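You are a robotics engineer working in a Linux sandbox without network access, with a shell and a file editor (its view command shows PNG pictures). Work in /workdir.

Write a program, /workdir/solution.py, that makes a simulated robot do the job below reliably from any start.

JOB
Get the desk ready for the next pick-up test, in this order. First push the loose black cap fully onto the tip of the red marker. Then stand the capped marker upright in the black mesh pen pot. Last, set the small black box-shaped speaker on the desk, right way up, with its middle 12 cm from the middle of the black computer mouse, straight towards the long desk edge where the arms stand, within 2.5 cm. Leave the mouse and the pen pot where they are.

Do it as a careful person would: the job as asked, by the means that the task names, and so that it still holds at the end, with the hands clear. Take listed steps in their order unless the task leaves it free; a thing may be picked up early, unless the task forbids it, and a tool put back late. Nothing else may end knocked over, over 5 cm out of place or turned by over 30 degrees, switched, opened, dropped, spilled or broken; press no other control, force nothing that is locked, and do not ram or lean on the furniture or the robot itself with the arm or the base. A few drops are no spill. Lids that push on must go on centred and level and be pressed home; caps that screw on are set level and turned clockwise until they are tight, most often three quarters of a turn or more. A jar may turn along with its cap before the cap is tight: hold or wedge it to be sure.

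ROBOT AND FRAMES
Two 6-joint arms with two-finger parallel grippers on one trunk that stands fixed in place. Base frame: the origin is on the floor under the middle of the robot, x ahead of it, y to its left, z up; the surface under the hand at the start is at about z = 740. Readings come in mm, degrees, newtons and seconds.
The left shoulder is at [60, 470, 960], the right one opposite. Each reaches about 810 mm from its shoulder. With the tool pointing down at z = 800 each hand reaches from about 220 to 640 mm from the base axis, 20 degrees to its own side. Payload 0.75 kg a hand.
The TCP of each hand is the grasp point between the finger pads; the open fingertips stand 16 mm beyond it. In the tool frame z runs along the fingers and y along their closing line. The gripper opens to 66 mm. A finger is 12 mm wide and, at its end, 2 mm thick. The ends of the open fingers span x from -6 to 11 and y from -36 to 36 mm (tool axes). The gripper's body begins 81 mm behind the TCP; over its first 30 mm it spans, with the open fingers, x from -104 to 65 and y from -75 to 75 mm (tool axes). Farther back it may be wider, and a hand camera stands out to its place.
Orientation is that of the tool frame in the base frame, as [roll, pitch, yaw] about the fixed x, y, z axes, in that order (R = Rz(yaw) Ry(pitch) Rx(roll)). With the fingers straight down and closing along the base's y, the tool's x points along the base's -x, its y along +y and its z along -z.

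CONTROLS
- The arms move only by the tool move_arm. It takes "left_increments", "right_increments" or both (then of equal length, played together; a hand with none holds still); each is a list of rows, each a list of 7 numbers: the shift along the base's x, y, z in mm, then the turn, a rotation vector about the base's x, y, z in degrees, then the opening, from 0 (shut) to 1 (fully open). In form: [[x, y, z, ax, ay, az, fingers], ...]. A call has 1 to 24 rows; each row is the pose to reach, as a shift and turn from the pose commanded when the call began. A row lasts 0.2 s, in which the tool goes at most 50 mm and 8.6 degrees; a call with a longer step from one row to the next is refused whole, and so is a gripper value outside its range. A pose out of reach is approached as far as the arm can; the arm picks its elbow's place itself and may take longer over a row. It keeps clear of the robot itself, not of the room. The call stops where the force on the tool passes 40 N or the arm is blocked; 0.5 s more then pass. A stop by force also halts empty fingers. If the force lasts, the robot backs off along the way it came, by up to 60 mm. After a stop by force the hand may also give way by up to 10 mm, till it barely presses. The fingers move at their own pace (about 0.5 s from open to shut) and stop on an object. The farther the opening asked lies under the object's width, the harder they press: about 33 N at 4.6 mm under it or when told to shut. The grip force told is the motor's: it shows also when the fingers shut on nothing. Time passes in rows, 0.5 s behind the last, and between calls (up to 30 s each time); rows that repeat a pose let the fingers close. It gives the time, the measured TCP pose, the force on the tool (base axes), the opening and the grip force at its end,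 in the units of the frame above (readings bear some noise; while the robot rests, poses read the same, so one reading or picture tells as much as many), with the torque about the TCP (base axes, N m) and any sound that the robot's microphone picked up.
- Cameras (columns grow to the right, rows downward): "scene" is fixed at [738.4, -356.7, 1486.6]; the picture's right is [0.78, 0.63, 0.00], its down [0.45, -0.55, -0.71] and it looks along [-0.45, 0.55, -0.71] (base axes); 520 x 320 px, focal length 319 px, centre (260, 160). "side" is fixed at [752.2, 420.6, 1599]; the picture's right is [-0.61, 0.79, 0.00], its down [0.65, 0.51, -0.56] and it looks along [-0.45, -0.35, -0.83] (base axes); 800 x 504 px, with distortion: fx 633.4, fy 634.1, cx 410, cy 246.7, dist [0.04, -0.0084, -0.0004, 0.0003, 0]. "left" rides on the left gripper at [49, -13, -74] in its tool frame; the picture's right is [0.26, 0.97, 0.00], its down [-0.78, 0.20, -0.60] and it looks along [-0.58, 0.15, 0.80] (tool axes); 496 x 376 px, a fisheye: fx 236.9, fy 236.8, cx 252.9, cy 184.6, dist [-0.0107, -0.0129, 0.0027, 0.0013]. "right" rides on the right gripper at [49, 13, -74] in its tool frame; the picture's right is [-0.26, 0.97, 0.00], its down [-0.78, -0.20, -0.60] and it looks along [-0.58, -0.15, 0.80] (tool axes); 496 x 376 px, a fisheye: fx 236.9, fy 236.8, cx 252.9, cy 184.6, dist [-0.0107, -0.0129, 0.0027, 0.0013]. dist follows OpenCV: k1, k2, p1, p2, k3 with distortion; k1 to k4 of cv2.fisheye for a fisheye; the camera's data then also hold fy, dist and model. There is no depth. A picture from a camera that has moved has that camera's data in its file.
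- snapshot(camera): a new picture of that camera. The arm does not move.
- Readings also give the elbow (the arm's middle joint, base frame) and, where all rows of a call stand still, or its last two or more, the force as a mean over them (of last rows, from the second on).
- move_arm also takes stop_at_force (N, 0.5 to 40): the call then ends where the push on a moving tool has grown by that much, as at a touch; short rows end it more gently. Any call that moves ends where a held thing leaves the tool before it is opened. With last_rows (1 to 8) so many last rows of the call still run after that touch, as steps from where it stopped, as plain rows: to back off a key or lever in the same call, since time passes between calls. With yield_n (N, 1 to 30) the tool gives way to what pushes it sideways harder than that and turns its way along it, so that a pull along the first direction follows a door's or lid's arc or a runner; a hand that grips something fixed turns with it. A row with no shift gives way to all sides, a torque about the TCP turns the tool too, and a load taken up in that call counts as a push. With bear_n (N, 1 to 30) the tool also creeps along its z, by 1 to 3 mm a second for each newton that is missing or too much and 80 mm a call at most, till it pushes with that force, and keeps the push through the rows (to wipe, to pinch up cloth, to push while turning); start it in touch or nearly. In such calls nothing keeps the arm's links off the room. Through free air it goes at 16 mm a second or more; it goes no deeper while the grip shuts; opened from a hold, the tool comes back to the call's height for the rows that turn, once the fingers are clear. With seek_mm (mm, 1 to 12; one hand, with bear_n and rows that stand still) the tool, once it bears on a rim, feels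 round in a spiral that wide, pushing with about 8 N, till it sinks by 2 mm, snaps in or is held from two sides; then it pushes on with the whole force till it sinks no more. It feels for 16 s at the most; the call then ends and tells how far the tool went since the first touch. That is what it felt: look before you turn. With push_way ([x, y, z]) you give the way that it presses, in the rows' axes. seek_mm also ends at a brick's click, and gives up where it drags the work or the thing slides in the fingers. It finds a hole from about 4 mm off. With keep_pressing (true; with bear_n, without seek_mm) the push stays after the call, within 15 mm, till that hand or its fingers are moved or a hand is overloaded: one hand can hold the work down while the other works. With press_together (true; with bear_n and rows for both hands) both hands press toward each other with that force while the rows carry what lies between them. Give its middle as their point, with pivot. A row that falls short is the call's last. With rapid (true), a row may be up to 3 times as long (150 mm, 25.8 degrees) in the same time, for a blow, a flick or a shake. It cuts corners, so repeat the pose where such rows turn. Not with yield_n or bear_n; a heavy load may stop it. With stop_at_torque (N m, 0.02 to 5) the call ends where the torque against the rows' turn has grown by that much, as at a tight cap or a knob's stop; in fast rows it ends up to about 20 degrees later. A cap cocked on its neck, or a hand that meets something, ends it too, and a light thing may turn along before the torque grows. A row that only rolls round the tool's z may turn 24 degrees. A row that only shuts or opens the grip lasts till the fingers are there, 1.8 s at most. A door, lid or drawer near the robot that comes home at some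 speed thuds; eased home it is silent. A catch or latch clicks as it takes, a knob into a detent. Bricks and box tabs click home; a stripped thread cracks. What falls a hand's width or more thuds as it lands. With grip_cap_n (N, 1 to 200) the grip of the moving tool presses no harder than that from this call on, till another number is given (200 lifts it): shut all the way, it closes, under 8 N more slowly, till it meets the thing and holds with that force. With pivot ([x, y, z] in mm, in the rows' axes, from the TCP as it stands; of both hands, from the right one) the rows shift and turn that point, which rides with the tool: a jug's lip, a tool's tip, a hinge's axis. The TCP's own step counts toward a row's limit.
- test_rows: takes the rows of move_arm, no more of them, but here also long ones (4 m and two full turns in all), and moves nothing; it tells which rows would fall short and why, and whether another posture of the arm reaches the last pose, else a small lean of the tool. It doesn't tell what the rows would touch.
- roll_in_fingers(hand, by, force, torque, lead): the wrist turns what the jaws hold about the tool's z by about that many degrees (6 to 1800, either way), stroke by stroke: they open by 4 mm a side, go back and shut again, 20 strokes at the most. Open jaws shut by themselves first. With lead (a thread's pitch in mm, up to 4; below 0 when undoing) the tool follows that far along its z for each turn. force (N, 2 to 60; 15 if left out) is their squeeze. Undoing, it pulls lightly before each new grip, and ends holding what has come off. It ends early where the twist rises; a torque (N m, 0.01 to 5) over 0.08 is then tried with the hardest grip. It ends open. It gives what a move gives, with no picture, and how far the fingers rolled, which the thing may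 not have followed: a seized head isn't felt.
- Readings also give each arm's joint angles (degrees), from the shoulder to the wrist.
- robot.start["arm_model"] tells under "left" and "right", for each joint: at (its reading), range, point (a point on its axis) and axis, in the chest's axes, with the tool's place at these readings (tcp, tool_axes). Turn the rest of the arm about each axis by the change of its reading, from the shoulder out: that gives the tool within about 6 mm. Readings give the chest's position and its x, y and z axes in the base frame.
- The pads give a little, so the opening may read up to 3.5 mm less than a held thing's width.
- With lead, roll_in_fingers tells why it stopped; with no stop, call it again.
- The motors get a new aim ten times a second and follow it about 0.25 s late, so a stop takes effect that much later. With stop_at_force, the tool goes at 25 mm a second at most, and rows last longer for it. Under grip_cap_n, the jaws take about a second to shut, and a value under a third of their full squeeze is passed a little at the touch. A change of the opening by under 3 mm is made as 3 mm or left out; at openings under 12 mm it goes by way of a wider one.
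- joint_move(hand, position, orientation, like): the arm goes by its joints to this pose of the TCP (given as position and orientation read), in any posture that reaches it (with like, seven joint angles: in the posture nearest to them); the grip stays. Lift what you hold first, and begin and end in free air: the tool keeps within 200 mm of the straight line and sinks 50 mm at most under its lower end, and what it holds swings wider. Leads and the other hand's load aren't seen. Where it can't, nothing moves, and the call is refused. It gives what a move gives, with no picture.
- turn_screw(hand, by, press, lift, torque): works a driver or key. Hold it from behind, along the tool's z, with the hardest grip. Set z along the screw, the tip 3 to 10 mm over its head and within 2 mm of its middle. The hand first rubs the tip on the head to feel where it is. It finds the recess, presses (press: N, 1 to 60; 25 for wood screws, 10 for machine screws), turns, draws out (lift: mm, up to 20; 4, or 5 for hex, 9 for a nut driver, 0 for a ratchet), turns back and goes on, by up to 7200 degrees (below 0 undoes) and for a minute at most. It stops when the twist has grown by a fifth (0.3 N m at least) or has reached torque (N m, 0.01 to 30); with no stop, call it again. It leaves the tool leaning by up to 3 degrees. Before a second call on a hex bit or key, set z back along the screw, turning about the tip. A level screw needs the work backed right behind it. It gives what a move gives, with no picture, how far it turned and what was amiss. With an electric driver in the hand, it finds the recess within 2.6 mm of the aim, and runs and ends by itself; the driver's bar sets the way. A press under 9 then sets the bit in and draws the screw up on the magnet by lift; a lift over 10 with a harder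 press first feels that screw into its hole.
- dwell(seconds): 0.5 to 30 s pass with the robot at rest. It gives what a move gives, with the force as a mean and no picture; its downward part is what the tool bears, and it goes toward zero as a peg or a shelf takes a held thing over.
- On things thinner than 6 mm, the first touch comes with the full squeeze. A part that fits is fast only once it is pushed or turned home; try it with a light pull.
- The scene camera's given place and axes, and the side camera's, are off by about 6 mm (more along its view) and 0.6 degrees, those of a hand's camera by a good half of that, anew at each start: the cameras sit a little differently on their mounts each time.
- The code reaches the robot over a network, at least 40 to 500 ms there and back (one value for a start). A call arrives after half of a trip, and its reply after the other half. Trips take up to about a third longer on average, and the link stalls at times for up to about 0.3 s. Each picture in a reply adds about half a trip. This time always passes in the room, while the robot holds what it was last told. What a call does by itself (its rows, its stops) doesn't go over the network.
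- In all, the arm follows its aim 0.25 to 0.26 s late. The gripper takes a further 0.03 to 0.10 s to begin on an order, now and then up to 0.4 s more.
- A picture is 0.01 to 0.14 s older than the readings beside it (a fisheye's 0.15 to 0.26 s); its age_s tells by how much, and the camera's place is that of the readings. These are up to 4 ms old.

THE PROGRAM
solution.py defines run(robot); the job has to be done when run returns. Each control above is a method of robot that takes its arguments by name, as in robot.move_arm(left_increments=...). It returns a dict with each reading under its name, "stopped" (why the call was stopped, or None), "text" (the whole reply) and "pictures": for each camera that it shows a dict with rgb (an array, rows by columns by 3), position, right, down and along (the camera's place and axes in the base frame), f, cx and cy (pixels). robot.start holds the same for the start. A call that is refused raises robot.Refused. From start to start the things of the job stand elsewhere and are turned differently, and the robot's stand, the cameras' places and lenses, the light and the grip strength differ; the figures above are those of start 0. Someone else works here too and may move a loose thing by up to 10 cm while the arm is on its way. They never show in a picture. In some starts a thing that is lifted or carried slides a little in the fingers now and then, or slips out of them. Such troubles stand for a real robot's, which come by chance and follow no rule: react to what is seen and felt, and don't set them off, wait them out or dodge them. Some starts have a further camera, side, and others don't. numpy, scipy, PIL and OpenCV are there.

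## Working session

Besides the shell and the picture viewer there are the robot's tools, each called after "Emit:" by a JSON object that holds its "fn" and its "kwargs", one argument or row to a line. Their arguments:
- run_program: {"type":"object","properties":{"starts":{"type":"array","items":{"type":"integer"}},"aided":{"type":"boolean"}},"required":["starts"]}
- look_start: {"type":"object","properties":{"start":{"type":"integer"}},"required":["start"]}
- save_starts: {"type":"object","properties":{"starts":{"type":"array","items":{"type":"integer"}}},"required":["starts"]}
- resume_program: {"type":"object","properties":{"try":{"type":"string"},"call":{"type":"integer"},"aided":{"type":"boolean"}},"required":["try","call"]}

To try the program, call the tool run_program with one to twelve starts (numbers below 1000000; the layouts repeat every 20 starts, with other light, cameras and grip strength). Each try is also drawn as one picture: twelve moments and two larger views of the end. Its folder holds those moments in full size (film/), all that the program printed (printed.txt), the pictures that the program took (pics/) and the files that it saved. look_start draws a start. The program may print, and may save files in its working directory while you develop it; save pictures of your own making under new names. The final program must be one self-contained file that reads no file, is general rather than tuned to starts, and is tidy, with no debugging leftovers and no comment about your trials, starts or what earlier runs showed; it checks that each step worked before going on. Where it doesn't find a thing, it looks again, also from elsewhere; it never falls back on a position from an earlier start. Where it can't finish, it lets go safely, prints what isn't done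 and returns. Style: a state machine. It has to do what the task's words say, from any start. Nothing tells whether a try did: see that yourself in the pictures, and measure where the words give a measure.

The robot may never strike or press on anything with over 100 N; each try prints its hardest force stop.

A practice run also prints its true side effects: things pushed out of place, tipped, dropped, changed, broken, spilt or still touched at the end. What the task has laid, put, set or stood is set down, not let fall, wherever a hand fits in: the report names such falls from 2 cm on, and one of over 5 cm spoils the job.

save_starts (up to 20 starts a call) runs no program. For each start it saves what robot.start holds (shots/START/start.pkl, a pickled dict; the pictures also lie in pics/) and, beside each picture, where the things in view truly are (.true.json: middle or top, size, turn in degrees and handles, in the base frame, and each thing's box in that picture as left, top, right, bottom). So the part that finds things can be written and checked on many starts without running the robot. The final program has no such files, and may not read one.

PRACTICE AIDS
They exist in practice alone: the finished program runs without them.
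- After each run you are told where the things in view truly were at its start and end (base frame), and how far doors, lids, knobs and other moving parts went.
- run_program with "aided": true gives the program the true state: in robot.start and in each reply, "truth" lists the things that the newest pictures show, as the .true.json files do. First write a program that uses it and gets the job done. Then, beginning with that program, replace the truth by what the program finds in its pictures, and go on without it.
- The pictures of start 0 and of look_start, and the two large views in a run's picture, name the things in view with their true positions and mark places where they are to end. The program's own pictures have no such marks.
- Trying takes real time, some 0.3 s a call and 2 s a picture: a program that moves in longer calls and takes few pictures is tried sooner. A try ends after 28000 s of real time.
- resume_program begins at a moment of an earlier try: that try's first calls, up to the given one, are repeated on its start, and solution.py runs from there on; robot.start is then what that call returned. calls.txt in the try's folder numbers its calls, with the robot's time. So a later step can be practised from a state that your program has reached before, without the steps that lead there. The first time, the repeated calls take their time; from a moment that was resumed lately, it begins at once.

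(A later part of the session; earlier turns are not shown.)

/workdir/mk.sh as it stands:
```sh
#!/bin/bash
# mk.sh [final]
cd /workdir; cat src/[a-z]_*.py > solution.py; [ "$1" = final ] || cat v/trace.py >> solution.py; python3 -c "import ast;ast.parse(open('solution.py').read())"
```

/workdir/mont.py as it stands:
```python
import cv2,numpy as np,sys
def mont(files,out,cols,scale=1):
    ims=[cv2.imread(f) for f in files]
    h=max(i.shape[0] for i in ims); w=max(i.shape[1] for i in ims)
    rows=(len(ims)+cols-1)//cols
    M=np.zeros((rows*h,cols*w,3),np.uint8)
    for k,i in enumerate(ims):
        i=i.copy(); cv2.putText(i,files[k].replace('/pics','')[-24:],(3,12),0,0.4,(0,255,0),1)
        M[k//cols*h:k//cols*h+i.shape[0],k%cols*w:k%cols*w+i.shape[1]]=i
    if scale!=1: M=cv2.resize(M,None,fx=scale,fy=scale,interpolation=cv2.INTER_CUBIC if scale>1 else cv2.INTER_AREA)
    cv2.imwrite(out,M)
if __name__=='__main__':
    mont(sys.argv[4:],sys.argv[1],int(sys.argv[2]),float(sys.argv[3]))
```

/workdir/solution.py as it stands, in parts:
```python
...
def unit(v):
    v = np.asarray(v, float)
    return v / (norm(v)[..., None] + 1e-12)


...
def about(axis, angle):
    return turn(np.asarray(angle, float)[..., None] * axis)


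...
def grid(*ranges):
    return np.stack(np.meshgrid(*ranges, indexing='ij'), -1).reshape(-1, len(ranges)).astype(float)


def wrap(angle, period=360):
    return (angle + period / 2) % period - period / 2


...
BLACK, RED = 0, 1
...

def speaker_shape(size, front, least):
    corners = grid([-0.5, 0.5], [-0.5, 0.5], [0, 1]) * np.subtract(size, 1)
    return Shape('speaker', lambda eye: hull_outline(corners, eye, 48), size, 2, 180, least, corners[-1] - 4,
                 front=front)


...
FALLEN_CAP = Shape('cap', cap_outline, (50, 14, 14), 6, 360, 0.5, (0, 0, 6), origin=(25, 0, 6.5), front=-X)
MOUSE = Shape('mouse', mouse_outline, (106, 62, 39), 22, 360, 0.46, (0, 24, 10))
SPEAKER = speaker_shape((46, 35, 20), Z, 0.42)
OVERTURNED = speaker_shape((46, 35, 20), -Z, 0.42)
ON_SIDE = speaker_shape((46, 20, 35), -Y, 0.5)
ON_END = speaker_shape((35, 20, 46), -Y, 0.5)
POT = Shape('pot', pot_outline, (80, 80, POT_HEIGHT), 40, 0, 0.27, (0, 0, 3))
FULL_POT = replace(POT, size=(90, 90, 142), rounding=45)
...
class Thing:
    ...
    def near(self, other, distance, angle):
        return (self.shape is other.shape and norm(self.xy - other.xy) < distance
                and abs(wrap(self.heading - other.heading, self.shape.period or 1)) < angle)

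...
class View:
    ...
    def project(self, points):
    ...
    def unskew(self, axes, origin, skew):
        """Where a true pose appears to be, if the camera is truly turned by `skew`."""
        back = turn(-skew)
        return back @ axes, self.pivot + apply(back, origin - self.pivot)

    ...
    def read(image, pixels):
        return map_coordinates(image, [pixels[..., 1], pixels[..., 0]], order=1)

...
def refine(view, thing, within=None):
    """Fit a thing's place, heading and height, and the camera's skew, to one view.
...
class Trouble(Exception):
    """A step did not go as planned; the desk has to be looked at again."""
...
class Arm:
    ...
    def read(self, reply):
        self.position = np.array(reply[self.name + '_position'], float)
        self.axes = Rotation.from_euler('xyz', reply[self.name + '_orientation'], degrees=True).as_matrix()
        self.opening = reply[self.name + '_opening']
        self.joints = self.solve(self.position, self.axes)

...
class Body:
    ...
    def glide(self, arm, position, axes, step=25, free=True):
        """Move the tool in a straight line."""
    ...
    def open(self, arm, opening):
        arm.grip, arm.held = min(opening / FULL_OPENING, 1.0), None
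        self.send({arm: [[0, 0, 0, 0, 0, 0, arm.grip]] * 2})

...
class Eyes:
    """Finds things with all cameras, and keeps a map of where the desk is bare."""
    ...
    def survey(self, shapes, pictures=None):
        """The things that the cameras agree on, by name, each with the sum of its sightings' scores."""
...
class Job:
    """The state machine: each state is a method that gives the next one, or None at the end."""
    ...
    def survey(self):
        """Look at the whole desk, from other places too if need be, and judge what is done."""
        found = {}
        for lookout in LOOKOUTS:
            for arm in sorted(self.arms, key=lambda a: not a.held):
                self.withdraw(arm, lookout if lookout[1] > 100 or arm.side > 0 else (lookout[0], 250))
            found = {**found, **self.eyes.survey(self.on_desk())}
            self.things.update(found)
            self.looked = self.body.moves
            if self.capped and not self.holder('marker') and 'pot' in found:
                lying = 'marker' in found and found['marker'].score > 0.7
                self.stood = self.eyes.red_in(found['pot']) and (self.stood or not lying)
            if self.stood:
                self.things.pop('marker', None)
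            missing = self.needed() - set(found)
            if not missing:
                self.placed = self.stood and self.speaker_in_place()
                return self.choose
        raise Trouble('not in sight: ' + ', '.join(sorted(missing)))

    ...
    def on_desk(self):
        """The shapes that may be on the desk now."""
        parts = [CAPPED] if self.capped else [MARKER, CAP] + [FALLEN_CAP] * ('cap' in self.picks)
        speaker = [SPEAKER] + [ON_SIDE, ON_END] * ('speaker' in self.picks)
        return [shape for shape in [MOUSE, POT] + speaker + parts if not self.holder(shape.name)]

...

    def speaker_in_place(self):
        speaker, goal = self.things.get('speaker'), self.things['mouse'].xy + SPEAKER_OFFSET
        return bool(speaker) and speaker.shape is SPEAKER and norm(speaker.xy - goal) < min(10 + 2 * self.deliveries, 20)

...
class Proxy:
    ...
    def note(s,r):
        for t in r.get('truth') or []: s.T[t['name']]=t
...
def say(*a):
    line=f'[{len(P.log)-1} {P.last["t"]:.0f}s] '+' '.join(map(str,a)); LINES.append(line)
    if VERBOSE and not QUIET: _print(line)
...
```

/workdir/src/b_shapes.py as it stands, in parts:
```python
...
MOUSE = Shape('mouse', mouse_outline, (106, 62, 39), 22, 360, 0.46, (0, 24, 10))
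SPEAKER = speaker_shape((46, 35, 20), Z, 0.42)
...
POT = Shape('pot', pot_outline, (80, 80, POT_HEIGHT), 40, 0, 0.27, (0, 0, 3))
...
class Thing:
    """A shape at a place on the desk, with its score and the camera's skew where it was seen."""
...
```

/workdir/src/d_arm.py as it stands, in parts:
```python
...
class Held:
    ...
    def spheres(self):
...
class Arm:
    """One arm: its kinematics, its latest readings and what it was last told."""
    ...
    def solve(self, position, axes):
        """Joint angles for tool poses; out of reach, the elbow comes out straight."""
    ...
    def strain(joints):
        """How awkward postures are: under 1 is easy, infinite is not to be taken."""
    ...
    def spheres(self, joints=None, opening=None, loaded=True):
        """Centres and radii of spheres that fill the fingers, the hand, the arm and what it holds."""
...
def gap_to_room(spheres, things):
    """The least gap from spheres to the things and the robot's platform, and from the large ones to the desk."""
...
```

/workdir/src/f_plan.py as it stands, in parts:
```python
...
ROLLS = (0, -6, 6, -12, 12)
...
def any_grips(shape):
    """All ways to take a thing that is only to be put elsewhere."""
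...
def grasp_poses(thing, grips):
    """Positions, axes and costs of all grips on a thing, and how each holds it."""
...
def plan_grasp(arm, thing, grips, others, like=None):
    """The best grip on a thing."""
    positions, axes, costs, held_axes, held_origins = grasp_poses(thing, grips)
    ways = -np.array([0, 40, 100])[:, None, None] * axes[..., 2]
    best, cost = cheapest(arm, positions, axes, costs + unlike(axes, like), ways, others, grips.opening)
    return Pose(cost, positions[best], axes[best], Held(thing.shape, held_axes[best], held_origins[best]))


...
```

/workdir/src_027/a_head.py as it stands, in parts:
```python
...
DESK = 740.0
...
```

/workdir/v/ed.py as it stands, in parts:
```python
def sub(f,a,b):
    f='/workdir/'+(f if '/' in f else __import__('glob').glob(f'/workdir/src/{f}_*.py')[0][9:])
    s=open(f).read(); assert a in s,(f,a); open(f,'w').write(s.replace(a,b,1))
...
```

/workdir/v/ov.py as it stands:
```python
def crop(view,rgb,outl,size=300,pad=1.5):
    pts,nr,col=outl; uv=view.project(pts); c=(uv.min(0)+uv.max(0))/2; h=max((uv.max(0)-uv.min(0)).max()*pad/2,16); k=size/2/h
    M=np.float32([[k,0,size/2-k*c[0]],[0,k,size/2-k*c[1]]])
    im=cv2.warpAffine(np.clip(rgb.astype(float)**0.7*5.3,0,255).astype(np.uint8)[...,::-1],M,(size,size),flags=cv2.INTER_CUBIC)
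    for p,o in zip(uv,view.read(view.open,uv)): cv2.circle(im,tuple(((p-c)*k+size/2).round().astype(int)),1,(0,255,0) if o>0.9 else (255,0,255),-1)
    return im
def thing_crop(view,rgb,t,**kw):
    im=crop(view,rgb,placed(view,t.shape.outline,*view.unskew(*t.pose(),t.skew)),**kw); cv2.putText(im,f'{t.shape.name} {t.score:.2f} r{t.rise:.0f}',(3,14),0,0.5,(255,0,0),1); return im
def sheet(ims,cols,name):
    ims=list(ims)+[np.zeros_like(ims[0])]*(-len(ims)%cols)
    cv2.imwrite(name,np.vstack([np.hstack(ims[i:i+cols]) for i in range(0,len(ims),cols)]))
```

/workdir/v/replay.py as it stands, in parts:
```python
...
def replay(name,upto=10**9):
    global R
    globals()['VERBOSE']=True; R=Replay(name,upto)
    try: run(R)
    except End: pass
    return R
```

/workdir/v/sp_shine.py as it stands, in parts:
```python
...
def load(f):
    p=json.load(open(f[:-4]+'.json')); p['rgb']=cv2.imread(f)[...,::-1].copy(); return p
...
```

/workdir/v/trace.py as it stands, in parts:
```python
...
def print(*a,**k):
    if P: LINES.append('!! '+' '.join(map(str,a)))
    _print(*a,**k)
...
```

```bash
cd /workdir; cat v/ed.py; python3 - <<'E'
exec(open('v/ed.py').read())
sub('b',"def speaker_shape(size, front, least):","def speaker_shape(size, least, front=None):")
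sub('b',"""SPEAKER = speaker_shape((46, 35, 20), Z, 0.42)
OVERTURNED = speaker_shape((46, 35, 20), -Z, 0.42)
ON_SIDE = speaker_shape((46, 20, 35), -Y, 0.5)
ON_END = speaker_shape((35, 20, 46), -Y, 0.5)
""","""SPEAKER = speaker_shape((46, 35, 20), 0.42, Z)
OVERTURNED = speaker_shape((46, 35, 20), 0.42, -Z)
ON_SIDE = speaker_shape((46, 20, 35), 0.5)      # the cone of these two is taken to face along their -y
ON_END = speaker_shape((35, 20, 46), 0.5)
""")
sub('h',"""            found = {**found, **self.eyes.survey(self.on_desk())}
            self.things.update(found)
""","""            found = {**found, **self.eyes.survey(self.on_desk())}
            self.note(found)
""")
sub('h',"""    def speaker_in_place(self):""","""    def note(self, found):
        \"\"\"Take over what a survey has found; a thing that is still where it was keeps the way that it faces.\"\"\"
        for name, thing in found.items():
            known = self.things.get(name)
            if known and known.near(thing, 30, 30):
                thing.heading = known.heading + wrap(thing.heading - known.heading, thing.shape.period or 360)
            self.things[name] = thing

    def speaker_in_place(self):""")
E
cat > dev/x12.py <<'E'
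# the cap is let fall once, from 6 cm, leaning
DROP=[1]
_p=Job.pick
def pick(s,arm,name,grips):
    _p(s,arm,name,grips)
    if name=='cap' and DROP[0]:
        DROP[0]=0
        s.body.glide(arm,arm.position+35*Z,about(arm.axes[:,1],-25)@arm.axes)
        s.body.open(arm,40); raise Trouble('the cap was let fall')
Job.pick=pick
_f=Eyes.facing
def facing(s,t):
    r=_f(s,t)
    if t.shape is FALLEN_CAP:
        out=[]
        patch = grid(*[np.linspace(-0.27, 0.27, 9)] * 3) * (1 - abs(t.shape.front))
        for c,view in s.views.items():
            seen = refine(view, t, 8)
            axes, base = view.unskew(about(Z, seen.heading), seen.base, seen.skew)
            for way in (1,-1):
                points = base + ((patch + (way * t.shape.front + Z) / 2) * t.shape.size) @ axes.T
                f=way * unit(view.eye - points[0]) @ axes @ t.shape.front
                if f>0.1: out.append(f'{c} w{way} f{f:.2f} s{seen.score:.2f} red{view.read(view.maps[RED], view.project(points)).mean():.2f}')
        say('   capvotes',round(t.heading),'->',round(r.heading),out)
    return r
Eyes.facing=facing
E
./mk.sh; cat dev/x12.py >> solution.py; ls runs/030_start10; cat runs/030_start10/printed.txt | head
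```

```text
def sub(f,a,b):
    f='/workdir/'+(f if '/' in f else __import__('glob').glob(f'/workdir/src/{f}_*.py')[0][9:])
    s=open(f).read(); assert a in s,(f,a); open(f,'w').write(s.replace(a,b,1))
def between(f,a,z,b):
    f='/workdir/'+(f if '/' in f else __import__('glob').glob(f'/workdir/src/{f}_*.py')[0][9:])
    s=open(f).read(); i=s.index(a); j=s.index(z,i+len(a)) if z else len(s); open(f,'w').write(s[:i]+b+s[j:])
calls.txt
film
film.png
log.pkl
pics
printed.txt
solution.py
trace.txt
fetch_parts: the marker has slipped out of the right hand
The desk is ready.
434 calls, picks ['marker', 'marker', 'marker', 'cap', 'speaker', 'speaker', 'speaker'] pecks 3
```

Emit:
{"fn": "run_program", "kwargs": {
  "starts": [21,22,23],
  "aided": true
}}

```text
start 21: the program ran to its end; ended at 392 s after 216 calls; force stops 0; side effects: none; picture: runs/033_start21/film.png
truly, at the start (base frame, mm): red marker middle [413.0, 0.0, 746.0], turned -90.0 degrees; pen pot middle [437.0, 79.0, 789.0], turned 167.0 degrees; small speaker middle [646.0, 113.0, 750.0], turned 170.0 degrees; desk top [595.0, -350.0, 740.0], turned -90.0 degrees; computer mouse middle [505.0, -84.0, 760.0], turned -89.0 degrees; red marker cap middle [500.0, -20.0, 765.0], turned -90.0 degrees; menu mouse button middle [535.0, -96.0, 762.0], turned to -0.0 degrees (shut 0.0, open 2.0); main mouse button middle [531.0, -71.0, 763.0], turned to -0.0 degrees (shut 0.0, open 2.0); scroll wheel middle [536.0, -83.0, 761.0], turned to -0.0 degrees (shut 0.0, open 360.0); mouse mat middle [520.0, 320.0, 742.0], turned -87.0 degrees; small usb plug middle [592.0, -362.0, 772.0], turned -2.0 degrees
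truly, at the end (base frame, mm): red marker middle [324.0, 207.0, 746.0], turned 133.0 degrees; pen pot middle [437.0, 79.0, 789.0], turned 167.0 degrees; small speaker middle [646.0, 113.0, 750.0], turned 170.0 degrees; desk top [595.0, -350.0, 740.0], turned -90.0 degrees; computer mouse middle [505.0, -84.0, 760.0], turned -89.0 degrees; mouse mat middle [520.0, 320.0, 742.0], turned -87.0 degrees; small usb plug middle [592.0, -362.0, 772.0], turned -2.0 degrees; wide tape strip middle [551.0, -526.0, 740.0], turned -90.0 degrees; plain tape flag middle [578.0, -552.0, 781.0], turned -107.0 degrees; wired breadboard middle [526.0, -594.0, 744.0], turned -70.0 degrees; green circuit board middle [626.0, -443.0, 769.0], turned -92.0 degrees; input tape flag middle [583.0, -614.0, 817.0], turned -92.0 degrees; second board lead middle [629.0, -524.0, 812.0]; first board lead middle [640.0, -507.0, 801.0]; round power plug middle [645.0, -384.0, 774.0], turned -2.0 degrees; sixth signal lead middle [492.0, -672.0, 750.0]
truly, parts that move: menu mouse button turns from 0 (shut) to 2 (open) degrees: -0 at the start, -0 to -0 on the way, -0 at the end; main mouse button turns from 0 (shut) to 2 (open) degrees: -0 at the start, -0 to -0 on the way, -0 at the end; scroll wheel turns from 0 (shut) to 360 (open) degrees: -0 at the start, -0 to -0 on the way, -0 at the end; board power socket slides from 0 (shut) to 0 (open) mm: 0 at the start, 0 to 0 on the way, 0 at the end; second shift key slides from 0 (shut) to 2 (open) mm: -0 at the start, -0 to -0 on the way, -0 at the end; space key slides from 0 (shut) to 2 (open) mm: -0 at the start, -0 to -0 on the way, -0 at the end; down arrow key slides from 0 (shut) to 2 (open) mm: -0 at the start, -0 to -0 on the way, -0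 at the end; forward arrow key slides from 0 (shut) to 2 (open) mm: -0 at the start, -0 to -0 on the way, -0 at the end
fetch_parts: the cap was let fall
fetch_parts: the hand cannot get at the cap
fetch_parts: the hand cannot get at the cap
fetch_parts: the hand cannot get at the cap
fetch_parts: the hand cannot get at the cap
fetch_parts: the hand cannot get at the cap
fetch_parts: the hand cannot get at the cap
fetch_parts: the hand cannot get at the cap
fetch_parts: the hand cannot get at the cap
fetch_parts: the hand cannot get at the cap
fetch_parts: the hand cannot get at the cap
fetch_parts: the hand cannot get at the cap
fetch_parts: the hand cannot get at the cap
fetch_parts: the hand cannot get at the cap
Not done: capping the marker; standing the marker in the pot; setting the speaker down before the mouse
217 calls, picks ['marker', 'marker', 'cap'] pecks 0

start 22: the program ran to its end; ended at 463 s after 294 calls; force stops 0; side effects: none; picture: runs/033_start22/film.png
truly, at the start (base frame, mm): red marker middle [413.0, 50.0, 746.0], turned -90.0 degrees; pen pot middle [408.0, 158.0, 789.0], turned -68.0 degrees; small speaker middle [608.0, 171.0, 750.0], turned 144.0 degrees; desk top [595.0, -300.0, 740.0], turned -90.0 degrees; computer mouse middle [468.0, -105.0, 760.0], turned -89.0 degrees; main mouse button middle [494.0, -92.0, 763.0], turned to -0.0 degrees (shut 0.0, open 2.0); scroll wheel middle [499.0, -104.0, 761.0], turned to -0.0 degrees (shut 0.0, open 360.0); menu mouse button middle [498.0, -117.0, 762.0], turned to -0.0 degrees (shut 0.0, open 2.0); red marker cap middle [500.0, 30.0, 765.0], turned -90.0 degrees
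truly, at the end (base frame, mm): red marker middle [425.0, 179.0, 807.0], turned 44.0 degrees; pen pot middle [408.0, 158.0, 789.0], turned -68.0 degrees; small speaker middle [349.0, -106.0, 750.0], turned 116.0 degrees; desk top [595.0, -300.0, 740.0], turned -90.0 degrees; computer mouse middle [468.0, -105.0, 760.0], turned -89.0 degrees; red marker cap middle [429.0, 182.0, 857.0], turned 146.0 degrees; menu mouse button middle [498.0, -117.0, 762.0], turned to -0.0 degrees (shut 0.0, open 2.0); scroll wheel middle [499.0, -104.0, 761.0], turned to -0.0 degrees (shut 0.0, open 360.0); main mouse button middle [494.0, -92.0, 763.0], turned to -0.0 degrees (shut 0.0, open 2.0); small usb plug middle [592.0, -312.0, 772.0], turned -2.0 degrees; mouse mat middle [520.0, 370.0, 742.0], turned -87.0 degrees; eighth lead plug middle [619.0, -400.0, 785.0], turned -92.0 degrees; round power plug middle [645.0, -334.0, 774.0], turned -2.0 degrees; green circuit board middle [626.0, -393.0, 769.0], turned -92.0 degrees; board power socket middle [645.0, -350.0, 774.0], slid to 0.0 (shut 0.0, open 0.0); first signal lead middle [534.0, -520.0, 779.0]
truly, parts that move: main mouse button turns from 0 (shut) to 2 (open) degrees: -0 at the start, -0 to -0 on the way, -0 at the end; scroll wheel turns from 0 (shut) to 360 (open) degrees: -0 at the start, -0 to -0 on the way, -0 at the end; menu mouse button turns from 0 (shut) to 2 (open) degrees: -0 at the start, -0 to -0 on the way, -0 at the end; back arrow key slides from 0 (shut) to 2 (open) mm: -0 at the start, -0 to -0 on the way, -0 at the end; down arrow key slides from 0 (shut) to 2 (open) mm: -0 at the start, -0 to -0 on the way, -0 at the end; second alt key slides from 0 (shut) to 2 (open) mm: -0 at the start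, -0 to -0 on the way, -0 at the end; second ctrl key slides from 0 (shut) to 2 (open) mm: -0 at the start, -0 to -0 on the way, -0 at the end; space key slides from 0 (shut) to 2 (open) mm: -0 at the start, -0 to -0 on the way, -0 at the end
fetch_parts: the cap was let fall
stand_marker: the pot is not where it was
The desk is ready.
295 calls, picks ['marker', 'cap', 'cap', 'speaker'] pecks 1

start 23: the program ran to its end; ended at 1002 s after 575 calls; force stops 0; side effects: none; picture: runs/033_start23/film.png
truly, at the start (base frame, mm): red marker middle [413.0, 0.0, 746.0], turned -90.0 degrees; pen pot middle [324.0, 212.0, 789.0], turned 33.0 degrees; small speaker middle [645.0, 99.0, 750.0], turned -97.0 degrees; desk top [595.0, -350.0, 740.0], turned -90.0 degrees; computer mouse middle [637.0, -137.0, 760.0], turned -89.0 degrees; red marker cap middle [500.0, -20.0, 765.0], turned -90.0 degrees; mouse mat middle [520.0, 320.0, 742.0], turned -87.0 degrees; main mouse button middle [663.0, -124.0, 763.0], turned to -0.0 degrees (shut 0.0, open 2.0); menu mouse button middle [667.0, -149.0, 762.0], turned to -0.0 degrees (shut 0.0, open 2.0); scroll wheel middle [668.0, -136.0, 761.0], turned to -0.0 degrees (shut 0.0, open 360.0)
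truly, at the end (base frame, mm): red marker middle [504.0, 205.0, 749.0], turned 91.0 degrees; pen pot middle [324.0, 212.0, 789.0], turned 33.0 degrees; small speaker middle [645.0, 99.0, 750.0], turned -97.0 degrees; desk top [595.0, -350.0, 740.0], turned -90.0 degrees; computer mouse middle [637.0, -137.0, 760.0], turned -89.0 degrees; mouse mat middle [522.0, 319.0, 742.0], turned -87.0 degrees; red marker cap middle [510.0, 254.0, 750.0], turned 173.0 degrees; first signal lead middle [534.0, -570.0, 779.0]; small usb plug middle [592.0, -362.0, 772.0], turned -2.0 degrees; second signal lead middle [535.0, -603.0, 789.0]; wide tape strip middle [551.0, -526.0, 740.0], turned -90.0 degrees; plain tape flag middle [578.0, -552.0, 781.0], turned -107.0 degrees; wired breadboard middle [526.0, -594.0, 744.0], turned -70.0 degrees; green circuit board middle [626.0, -443.0, 769.0], turned -92.0 degrees; input tape flag middle [583.0, -614.0, 817.0], turned -92.0 degrees; second board lead middle [629.0, -524.0, 812.0]
truly, parts that move: main mouse button turns from 0 (shut) to 2 (open) degrees: -0 at the start, -0 to -0 on the way, -0 at the end; menu mouse button turns from 0 (shut) to 2 (open) degrees: -0 at the start, -0 to -0 on the way, -0 at the end; scroll wheel turns from 0 (shut) to 360 (open) degrees: -0 at the start, -0 to -0 on the way, -0 at the end; back arrow key slides from 0 (shut) to 2 (open) mm: -0 at the start, -0 to -0 on the way, -0 at the end; second alt key slides from 0 (shut) to 2 (open) mm: -0 at the start, -0 to -0 on the way, -0 at the end; down arrow key slides from 0 (shut) to 2 (open) mm: -0 at the start, -0 to -0 on the way, -0 at the end; second ctrl key slides from 0 (shut) to 2 (open) mm: -0 at the start, -0 to -0 on the way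, -0 at the end; board power socket slides from 0 (shut) to 0 (open) mm: 0 at the start, 0 to 0 on the way, 0 at the end
fetch_parts: the cap was let fall
stand_marker: the pot is not where it was
stand_marker: the pot is not where it was
stand_marker: the pot is not where it was
stand_marker: the pot is not where it was
stand_marker: the pot is not where it was
stand_marker: the pot is not where it was
stand_marker: the pot is not where it was
stand_marker: the pot is not where it was
stand_marker: the pot is not where it was
stand_marker: the pot is not where it was
stand_marker: the pot is not where it was
stand_marker: the pot is not where it was
stand_marker: the pot is not where it was
Not done: standing the marker in the pot; setting the speaker down before the mouse
576 calls, picks ['marker', 'cap', 'cap'] pecks 2
```

```bash
cd /workdir; sed -n '/let fall/,$p' runs/033_start21/trace.txt | cut -c1-260 | head -24; echo; sed -n '/let fall/,$p' runs/033_start22/trace.txt | grep -v "stroke\|squeeze\|look " | cut -c1-230 | head -56
```

```text
!! fetch_parts: the cap was let fall
[122 220s] == recover
[122 220s] == survey
[126 220s]    seen mou 0.70 e5 | pot 0.47 e7 | spe 1.46 e6
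[131 228s]    seen mou 0.71 e5 | pot 0.69 e7 | spe 1.45 e6
[136 238s]    facing FALLEN_CAP 171 true 81.0 90
[136 238s]    capvotes 171 -> 171 ['scene w1 f0.49 s0.64 red0.15', 'side w1 f0.41 s0.78 red0.37', 'left w-1 f0.58 s0.00 red0.00', 'right w-1 f0.40 s0.79 red0.00']
[136 238s]    seen mou 1.30 e4 | pot 0.57 e5 | spe 1.47 e5 | cap 1.34 e4
[136 238s] == take cap right inf (34,) []
!! fetch_parts: the hand cannot get at the cap
[136 238s] == recover
[136 238s] == survey
[141 249s]    facing FALLEN_CAP 171 true 81.0 90
[141 249s]    capvotes 171 -> 171 ['scene w1 f0.49 s0.64 red0.12', 'side w1 f0.41 s0.79 red0.39', 'left w-1 f0.73 s0.00 red0.00', 'right w-1 f0.41 s0.82 red0.00']
[141 249s]    seen mou 1.32 e4 | pot 0.57 e5 | spe 1.45 e5 | cap 1.37 e4
[141 249s] == take cap right inf (34,) []
!! fetch_parts: the hand cannot get at the cap
[141 249s] == recover
[141 249s] == survey
[146 259s]    facing FALLEN_CAP 171 true 81.0 90
[146 259s]    capvotes 171 -> 171 ['scene w1 f0.49 s0.64 red0.12', 'side w1 f0.41 s0.79 red0.40', 'left w-1 f0.62 s0.00 red0.00', 'right w-1 f0.41 s0.79 red0.00']
[146 259s]    seen mou 1.31 e4 | pot 0.58 e5 | spe 1.47 e4 | cap 1.35 e4
[146 259s] == take cap right inf (34,) []
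!! fetch_parts: the hand cannot get at the cap

!! fetch_parts: the cap was let fall
[50 97s] == recover
[50 97s] == survey
[54 97s]    seen mou 0.44 e9 | pot 0.61 e7 | spe 1.66 e8
[59 104s]    seen mou 0.44 e9 | pot 0.63 e7 | spe 1.65 e8
[64 113s]    facing FALLEN_CAP 340 true -110.0 90
[64 113s]    capvotes 340 -> 340 ['scene w-1 f0.54 s0.79 red0.00', 'side w1 f0.21 s0.78 red0.05', 'left w1 f0.59 s0.55 red0.09']
[64 113s]    seen mou 1.29 e5 | pot 1.01 e5 | spe 1.46 e5 | cap 0.97 e6
[64 113s] == take cap left 4.1 (26,) []
[69 124s]    facing FALLEN_CAP 340 true -110.0 90
[69 124s]    capvotes 340 -> 340 ['scene w-1 f0.54 s0.78 red0.00', 'side w1 f0.21 s0.78 red0.05', 'left w1 f0.59 s0.55 red0.08', 'right w1 f0.26 s0.00 red0.00']
[69 124s]    seen mou 1.28 e5 | pot 1.02 e5 | spe 1.50 e5 | cap 0.96 e6
[75 141s]    facing FALLEN_CAP 341 true -110.0 90
[75 141s]    capvotes 341 -> 341 ['scene w-1 f0.54 s0.84 red0.00', 'side w1 f0.22 s0.76 red0.03', 'left w1 f0.17 s0.94 red0.09', 'right w1 f0.27 s0.00 red0.00']
[75 141s]    seen mou 1.42 e8 | pot 0.60 e7 | spe 1.65 e7 | cap 1.64 e8
[75 141s]    close cap [507.  30.] h342 s0.94 e[ 5. -8.] z-1 skew [-0.6  0.4  1.1]
[82 151s]    facing FALLEN_CAP 340 true -110.0 90
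[82 151s]    capvotes 340 -> 340 ['scene w-1 f0.54 s0.87 red0.00', 'side w1 f0.23 s0.75 red0.04', 'right w1 f0.27 s0.00 red0.00']
[82 151s]    seen mou 0.87 e9 | pot 0.57 e7 | spe 1.52 e7 | cap 1.63 e8
[82 151s]    close cap [504.  30.] h342 s0.92 e[ 2. -8.] z1 skew [-1.5 -0.5  1.2]
[87 165s]    touch 1.7 [-10.8, 13.0, 12.6]
[89 168s]    shut left 12.0 32.7
[90 172s] == cap_marker
[91 172s]    in_fingers [(0.74, array([-3.8, -0.4, -1. ,  0. , -0.4])), (0.69, array([-5.9, -0.2,  5.9,  4.5, -0.2]))]
[92 172s]    in_fingers [(0.67, array([-2.2,  0.1, -0.7,  3.3,  0.2])), (0.67, array([-2.2,  0.1, -0.8,  3.3,  0.3]))]
[96 172s]    seen mou 0.74 e6 | pot 0.61 e4 | spe 1.51 e4
[102 187s]    seen mou 0.93 e5 | pot 0.80 e3 | spe 1.13 e5
[108 198s]    seen mou 0.94 e6 | pot 1.12 e5 | spe 1.13 e6
[137 232s]    heard snap
[145 241s]    in_fingers [(0.51, array([ 0.3, -0. , -0.5,  1. , -0. ])), (0.51, array([ 0.6,  0. , -1.1,  2.5,  0.2]))]
[145 241s] == stand_marker
[149 241s]    seen mou 0.91 e9 | pot 0.73 e8 | spe 1.13 e8
[155 254s]    seen mou 0.91 e7 | pot 0.60 e6 | spe 1.13 e7
[158 267s]    in_fingers [(0.63, array([-0.2, -0.1,  0.8, -0.5,  0.2])), (0.63, array([-0.4, -0.1,  1.2, -1.3, -0.1]))]
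[162 267s]    seen mou 0.92 e9 | pot 0.57 e8 | spe 1.47 e9
[162 267s]    close pot [412. 150.] h0 s0.23 e[ 4. -8.] z2 skew [-0.4  5.1  2. ]
[168 274s]    seen mou 0.92 e7 | pot 0.77 e6 | spe 1.13 e7
[168 274s]    close None
!! stand_marker: the pot is not where it was
[168 274s] == recover
[169 280s] == survey
[173 280s]    seen mou 0.93 e8 | pot 0.52 e6 | spe 1.13 e7
[179 292s]    seen mou 0.93 e7 | pot 0.56 e6 | spe 1.13 e7
[184 298s]    seen mou 1.42 e4 | pot 0.56 e3 | spe 1.14 e4
[184 298s] == stand_marker
[189 304s]    seen mou 0.93 e7 | pot 0.56 e6 | spe 1.13 e7
[192 315s]    in_fingers [(0.63, array([-0.2, -0.1,  0.3, -0.4,  0.1])), (0.63, array([-0.3, -0.1,  0.6, -1. , -0.1]))]
[196 315s]    seen mou 0.92 e7 | pot 0.57 e6 | spe 1.33 e7
[196 315s]    close pot [408. 154.] h0 s0.27 e[-0. -4.] z1 skew [1.  6.3 2.1]
[203 324s]    seen mou 0.93 e7 | pot 0.72 e6 | spe 1.13 e7
[203 324s]    close pot [408. 154.] h0 s0.22 e[-0. -4.] z5 skew [2.2 6.9 3.2]
[208 334s]    touch 1.2 [-4.7, 8.4, 7.8]
[211 337s] == survey
[215 337s]    seen mou 0.93 e6 | pot 0.59 e5 | spe 1.47 e5
[221 348s]    seen mou 0.93 e1 | pot 1.01 e1 | spe 1.12 e1
[226 355s]    seen mou 1.42 e1 | pot 0.99 e2 | spe 1.12 e1 | mar 0.45 e61
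```

```bash
cd /workdir; sed -n '/let fall/,$p' runs/033_start23/trace.txt | grep -v "stroke\|squeeze\|look " | cut -c1-200 | head -60; cat v/mont.py
```

```text
!! fetch_parts: the cap was let fall
[55 113s] == recover
[55 113s] == survey
[59 113s]    seen mou 1.47 e4 | pot 0.47 e4 | spe 0.97 e3
[64 124s]    facing FALLEN_CAP 328 true -122.0 90
[64 124s]    capvotes 328 -> 328 ['scene w-1 f0.33 s0.73 red0.00', 'side w1 f0.32 s0.83 red0.01', 'left w1 f0.65 s0.60 red0.19', 'right w1 f0.12 s0.00 red0.00']
[64 124s]    seen mou 1.43 e4 | pot 0.86 e4 | spe 1.38 e4 | cap 1.37 e5
[64 124s] == take cap left 1.9 (34,) []
[70 142s]    facing FALLEN_CAP 328 true -122.0 90
[70 142s]    capvotes 148 -> 328 ['scene w1 f0.33 s0.74 red0.00', 'side w-1 f0.32 s0.82 red0.00', 'left w-1 f0.33 s0.94 red0.19', 'right w-1 f0.12 s0.00 red0.00']
[70 142s]    seen mou 0.82 e4 | pot 0.48 e4 | spe 0.95 e3 | cap 1.59 e4
[70 142s]    close cap [502. -28.] h328 s0.93 e[ 3. -8.] z-1 skew [-3.  -0.7  2.6]
[75 151s]    facing FALLEN_CAP 329 true -122.0 90
[75 151s]    capvotes 329 -> 329 ['scene w-1 f0.34 s0.81 red0.00', 'side w1 f0.32 s0.58 red0.00', 'left w1 f0.15 s0.94 red0.09', 'right w1 f0.14 s0.00 red0.00']
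[75 151s]    seen mou 0.86 e4 | pot 0.47 e4 | spe 0.98 e3 | cap 1.15 e3
[75 151s]    close cap [500. -26.] h327 s0.94 e[ 1. -6.] z-0 skew [-3.6 -2.7  2.6]
[84 170s]    touch 1.3 [-7.8, 9.1, 12.4]
[86 174s]    shut left 11.7 33.4
[87 178s] == cap_marker
[88 178s]    in_fingers [(0.78, array([-3.7, -0.4,  0.4, -2.8, -0.7])), (0.73, array([-6.7, -0.4,  6.5, -0.6, -0.4]))]
[89 178s]    in_fingers [(0.7, array([-1.2,  0.3, -0.3, -0.6,  0.6])), (0.7, array([-1.1,  0.4, -0.6, -0.6,  0.7]))]
[93 178s]    seen mou 0.85 e6 | pot 0.47 e5 | spe 0.97 e5
[100 199s]    seen mou 0.81 e6 | pot 0.51 e4 | spe 0.95 e5
[105 210s]    seen mou 0.80 e8 | pot 0.79 e6 | spe 0.95 e7
[146 262s]    heard snap
[154 271s]    in_fingers [(0.49, array([-0.1,  0.1, -1. , -1.7,  0.1])), (0.49, array([ -1.7,   0.1,   7.2, -12.2,   0.2]))]
[154 271s] == stand_marker
[158 271s]    seen mou 0.79 e8 | pot 0.75 e7 | spe 0.95 e7
[164 285s]    seen mou 1.14 e6 | pot 0.52 e4 | spe 0.95 e5
[166 296s]    in_fingers [(0.33, array([ 0.3,  0. ,  0.4,  0.5, -0. ])), (0.33, array([ 0.4, -0. ,  0.3,  0.6, -0.1]))]
[170 296s]    seen mou 1.33 e6 | spe 0.95 e4
[170 296s]    close None
!! stand_marker: the pot is not where it was
[170 296s] == recover
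[170 296s] == survey
[175 307s]    seen mou 1.15 e2 | spe 0.96 e2
[180 315s]    seen mou 1.22 e3 | spe 0.96 e3
[185 324s]    seen mou 1.20 e4 | pot 0.36 e3 | spe 1.31 e3
[190 332s]    seen mou 1.25 e4 | pot 0.34 e5 | spe 0.98 e3
[190 332s] == stand_marker
[195 339s]    seen mou 1.23 e3 | pot 0.36 e4 | spe 0.98 e2
[198 351s]    in_fingers [(0.32, array([-0.1, -0.1,  0.1,  0.1,  0. ])), (0.32, array([-0.1, -0.1,  0.3, -0.2,  0. ]))]
[202 351s]    seen mou 1.42 e5 | spe 0.99 e3
[202 351s]    close None
!! stand_marker: the pot is not where it was
[202 351s] == recover
[202 351s] == survey
[207 362s]    seen mou 1.23 e3 | spe 0.98 e2
[212 370s]    seen mou 1.25 e4 | spe 1.30 e3
[217 378s]    seen mou 1.25 e3 | pot 0.29 e3 | spe 0.98 e3
[222 385s]    seen mou 1.25 e3 | pot 0.29 e4 | spe 0.98 e2
[222 385s] == stand_marker
[227 393s]    seen mou 1.22 e3 | pot 0.29 e3 | spe 0.98 e2
[230 405s]    in_fingers [(0.32, array([-0.1, -0. ,  0.1, -0. ,  0. ])), (0.32, array([-0.2, -0. ,  0.3, -0.4,  0. ]))]
[234 405s]    seen mou 1.43 e6 | spe 0.98 e3
[234 405s]    close None
!! stand_marker: the pot is not where it was
[234 405s] == recover
[234 405s] == survey
[239 416s]    seen mou 1.22 e2 | spe 0.98 e2
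# mont.py RUN call... : the pictures taken at these calls
import sys,cv2,numpy as np,glob,pickle
run=glob.glob(f'/workdir/runs/{sys.argv[1]}*')[0]
log=pickle.load(open(run+'/log.pkl','rb'))
files={c:sorted(glob.glob(f'{run}/pics/*_{c}.png'),key=lambda f:int(f.split('/')[-1].split('_')[0])) for c in('left','right','scene','side')}
at={}
for i,(n,k,r) in enumerate(log):
    for c in (r.get('pictures') or {}): at.setdefault(i,[]).append(files[c].pop(0))
ims=[]
for n in sys.argv[2:]:
    im=cv2.imread(at[int(n)][0]); h=400; im=cv2.resize(im,(int(im.shape[1]*h/im.shape[0]),h)); cv2.putText(im,n,(3,14),0,0.5,(0,255,0),1); ims.append(im)
cv2.imwrite('/workdir/v/a.png',np.hstack(ims))
```

```bash
cd /workdir; python3 v/mont.py 033_start23 167 168 169; cp v/a.png v/b.png; python3 v/mont.py 033_start22 161 167 202; python3 -c "
import cv2,numpy as np
a=cv2.imread('v/b.png');b=cv2.imread('v/a.png');w=max(a.shape[1],b.shape[1])
f=lambda i:np.pad(i,((0,0),(0,w-i.shape[1]),(0,0)))
cv2.imwrite('v/a.png',np.vstack([f(a),f(b)]))"; cat v/replay.py
```

```text
import sys,glob,pickle
for f in sorted(glob.glob('/workdir/src/[a-z]_*.py'))+['/workdir/v/trace.py','/workdir/v/ov.py']: exec(compile(open(f).read(),f,'exec'))
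def replay(name,upto=10**9):
    global R
    globals()['VERBOSE']=True; R=Replay(name,upto)
    try: run(R)
    except End: pass
    return R
```

View /workdir/v/a.png

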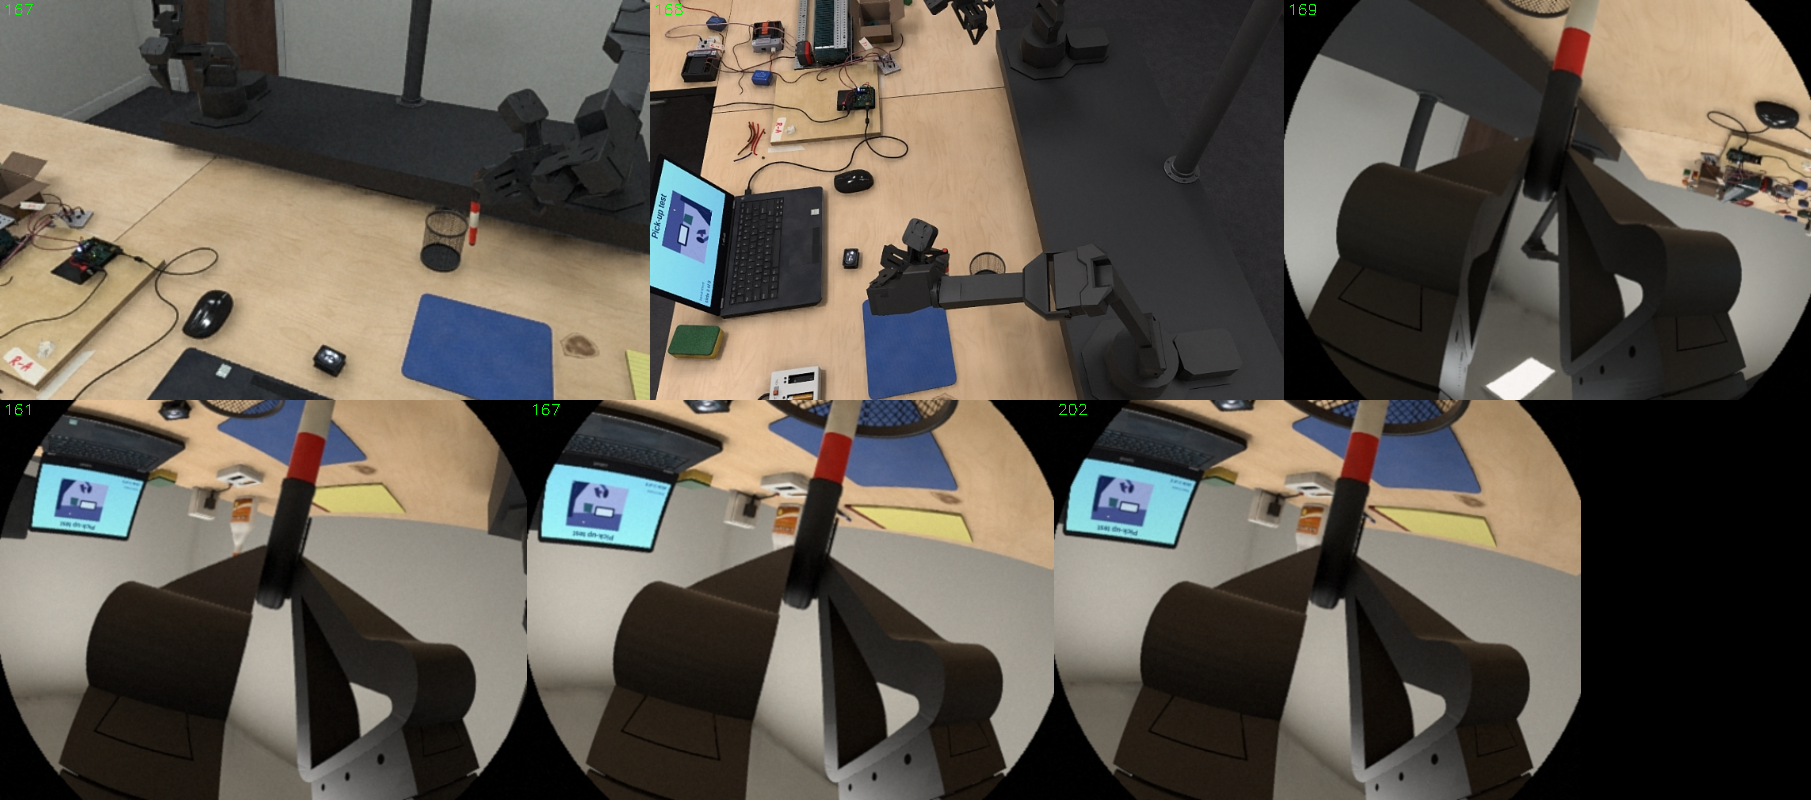

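```bash
cd /workdir; cat > v/w1.py <<'E'
exec(open('/workdir/v/replay.py').read())
import pickle
log=pickle.load(open('/workdir/runs/033_start21/log.pkl','rb'))
for i in range(120,140):
    for t in log[i][2].get('truth') or []:
        if 'cap' in t['name']: print(i,t['centre'],t['yaw'],t['tilt'])
E
python3 v/w1.py | tail -3; python3 v/mont.py 033_start21 133 134 136
```

```text
137 [528.0, -22.0, 746.0] 81.0 90
138 [528.0, -22.0, 746.0] 81.0 90
139 [528.0, -22.0, 746.0] 81.0 90
```

View /workdir/v/a.png

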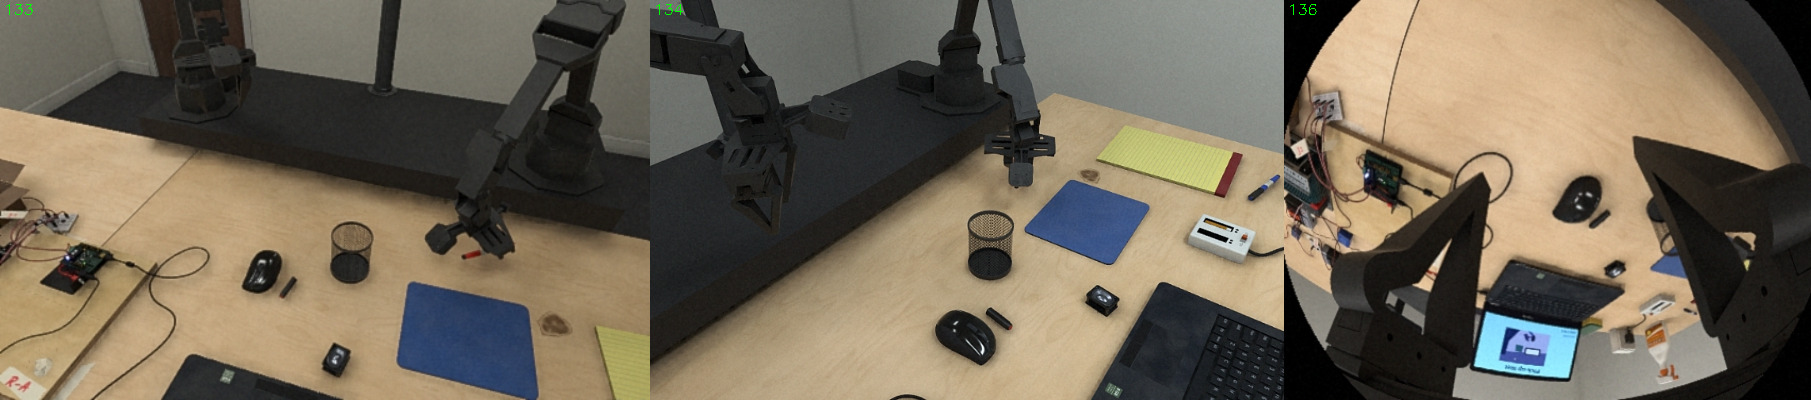

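```bash
cd /workdir; cat > v/w2.py <<'E'
exec(open('/workdir/v/replay.py').read())
import pickle
st=pickle.load(open('/workdir/shots/1/start.pkl','rb'))
arms=[Arm(n,st) for n in('left','right')]
B=lambda x,y:np.array([x,y,DESK])
others=[Thing(MOUSE,B(505,-84),1),Thing(POT,B(437,79),0),Thing(SPEAKER,B(646,113),170)]
for dy in (0,-6,-12):
  cap=Thing(FALLEN_CAP,B(528,-22+dy),171)
  for op in (30,24):
    for rolls in (ROLLS,(0,-8,8,-16,16,-24,24)):
        g=replace(any_grips(FALLEN_CAP),opening=op,rolls=rolls)
        print(dy,op,len(rolls),[round(plan_grasp(a,cap,g,others).cost,1) for a in arms])
E
OMP_NUM_THREADS=1 python3 v/w2.py
```

```text
0 30 5 [inf, inf]
0 30 7 [inf, inf]
0 24 5 [inf, inf]
0 24 7 [inf, inf]
-6 30 5 [inf, inf]
-6 30 7 [inf, inf]
-6 24 5 [inf, inf]
-6 24 7 [inf, inf]
-12 30 5 [inf, inf]
-12 30 7 [inf, inf]
-12 24 5 [inf, inf]
-12 24 7 [inf, inf]
```

```bash
cd /workdir; cat >> v/w2.py <<'E'
cap=Thing(FALLEN_CAP,B(528,-22),171)
g=replace(any_grips(FALLEN_CAP),opening=24,rolls=(0,-8,8,-16,16,-24,24))
pos,axes,costs,_,_=grasp_poses(cap,g)
G=grid(g.places,g.headings,g.pitches,g.rolls,g.twists)
for a in arms:
    q=a.solve(pos,axes); sp=a.spheres(q,24,False)
    gs=np.array([gap_to_room(sp,[o]) for o in others]).T; s=a.strain(q)
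    for k in np.argsort(-gs.min(1)-1e-6*np.where(np.isfinite(s),0,1e9))[:1].tolist()+np.argsort(-np.where(np.isfinite(s),gs.min(1),-99))[:4].tolist(): print(a.name,G[k],gs[k],s[k])
E
OMP_NUM_THREADS=1 python3 v/w2.py | tail -10
```

```text
left [-14.   0. -15.  24.   0.] [11.8  3.6 56.8] inf
left [-14. 180.  30. -16.   0.] [ 4.2 -2.1 39.8] 2.7965286526595654
left [  0.   0. -15.  24.   0.] [13.8 -5.8 56.8] 4.337293943477828
left [-14.   0. -30.  16.   0.] [ 5.9 -6.3 41.2] 2.7856207097287355
left [-14.   0. -30.  24.   0.] [11.8 -6.8 38. ] 1.951278749489539
right [ 14. 180. -30. -24.   0.] [ 1.5 46.4 46.4] inf
right [ 14.   0. -15.  -8.   0.] [-7.7 10.5 63.7] 3.862655728714312
right [ 14. 180.  15.   8.   0.] [-8.9 14.5 71.1] 3.597558779473159
right [  0. 180.  15.   8.   0.] [-8.9 24.9 71.1] 5.281031376541904
right [ 14. 180.   0.  16.   0.] [-11.1  46.   73.2] 5.6496825859468425
```

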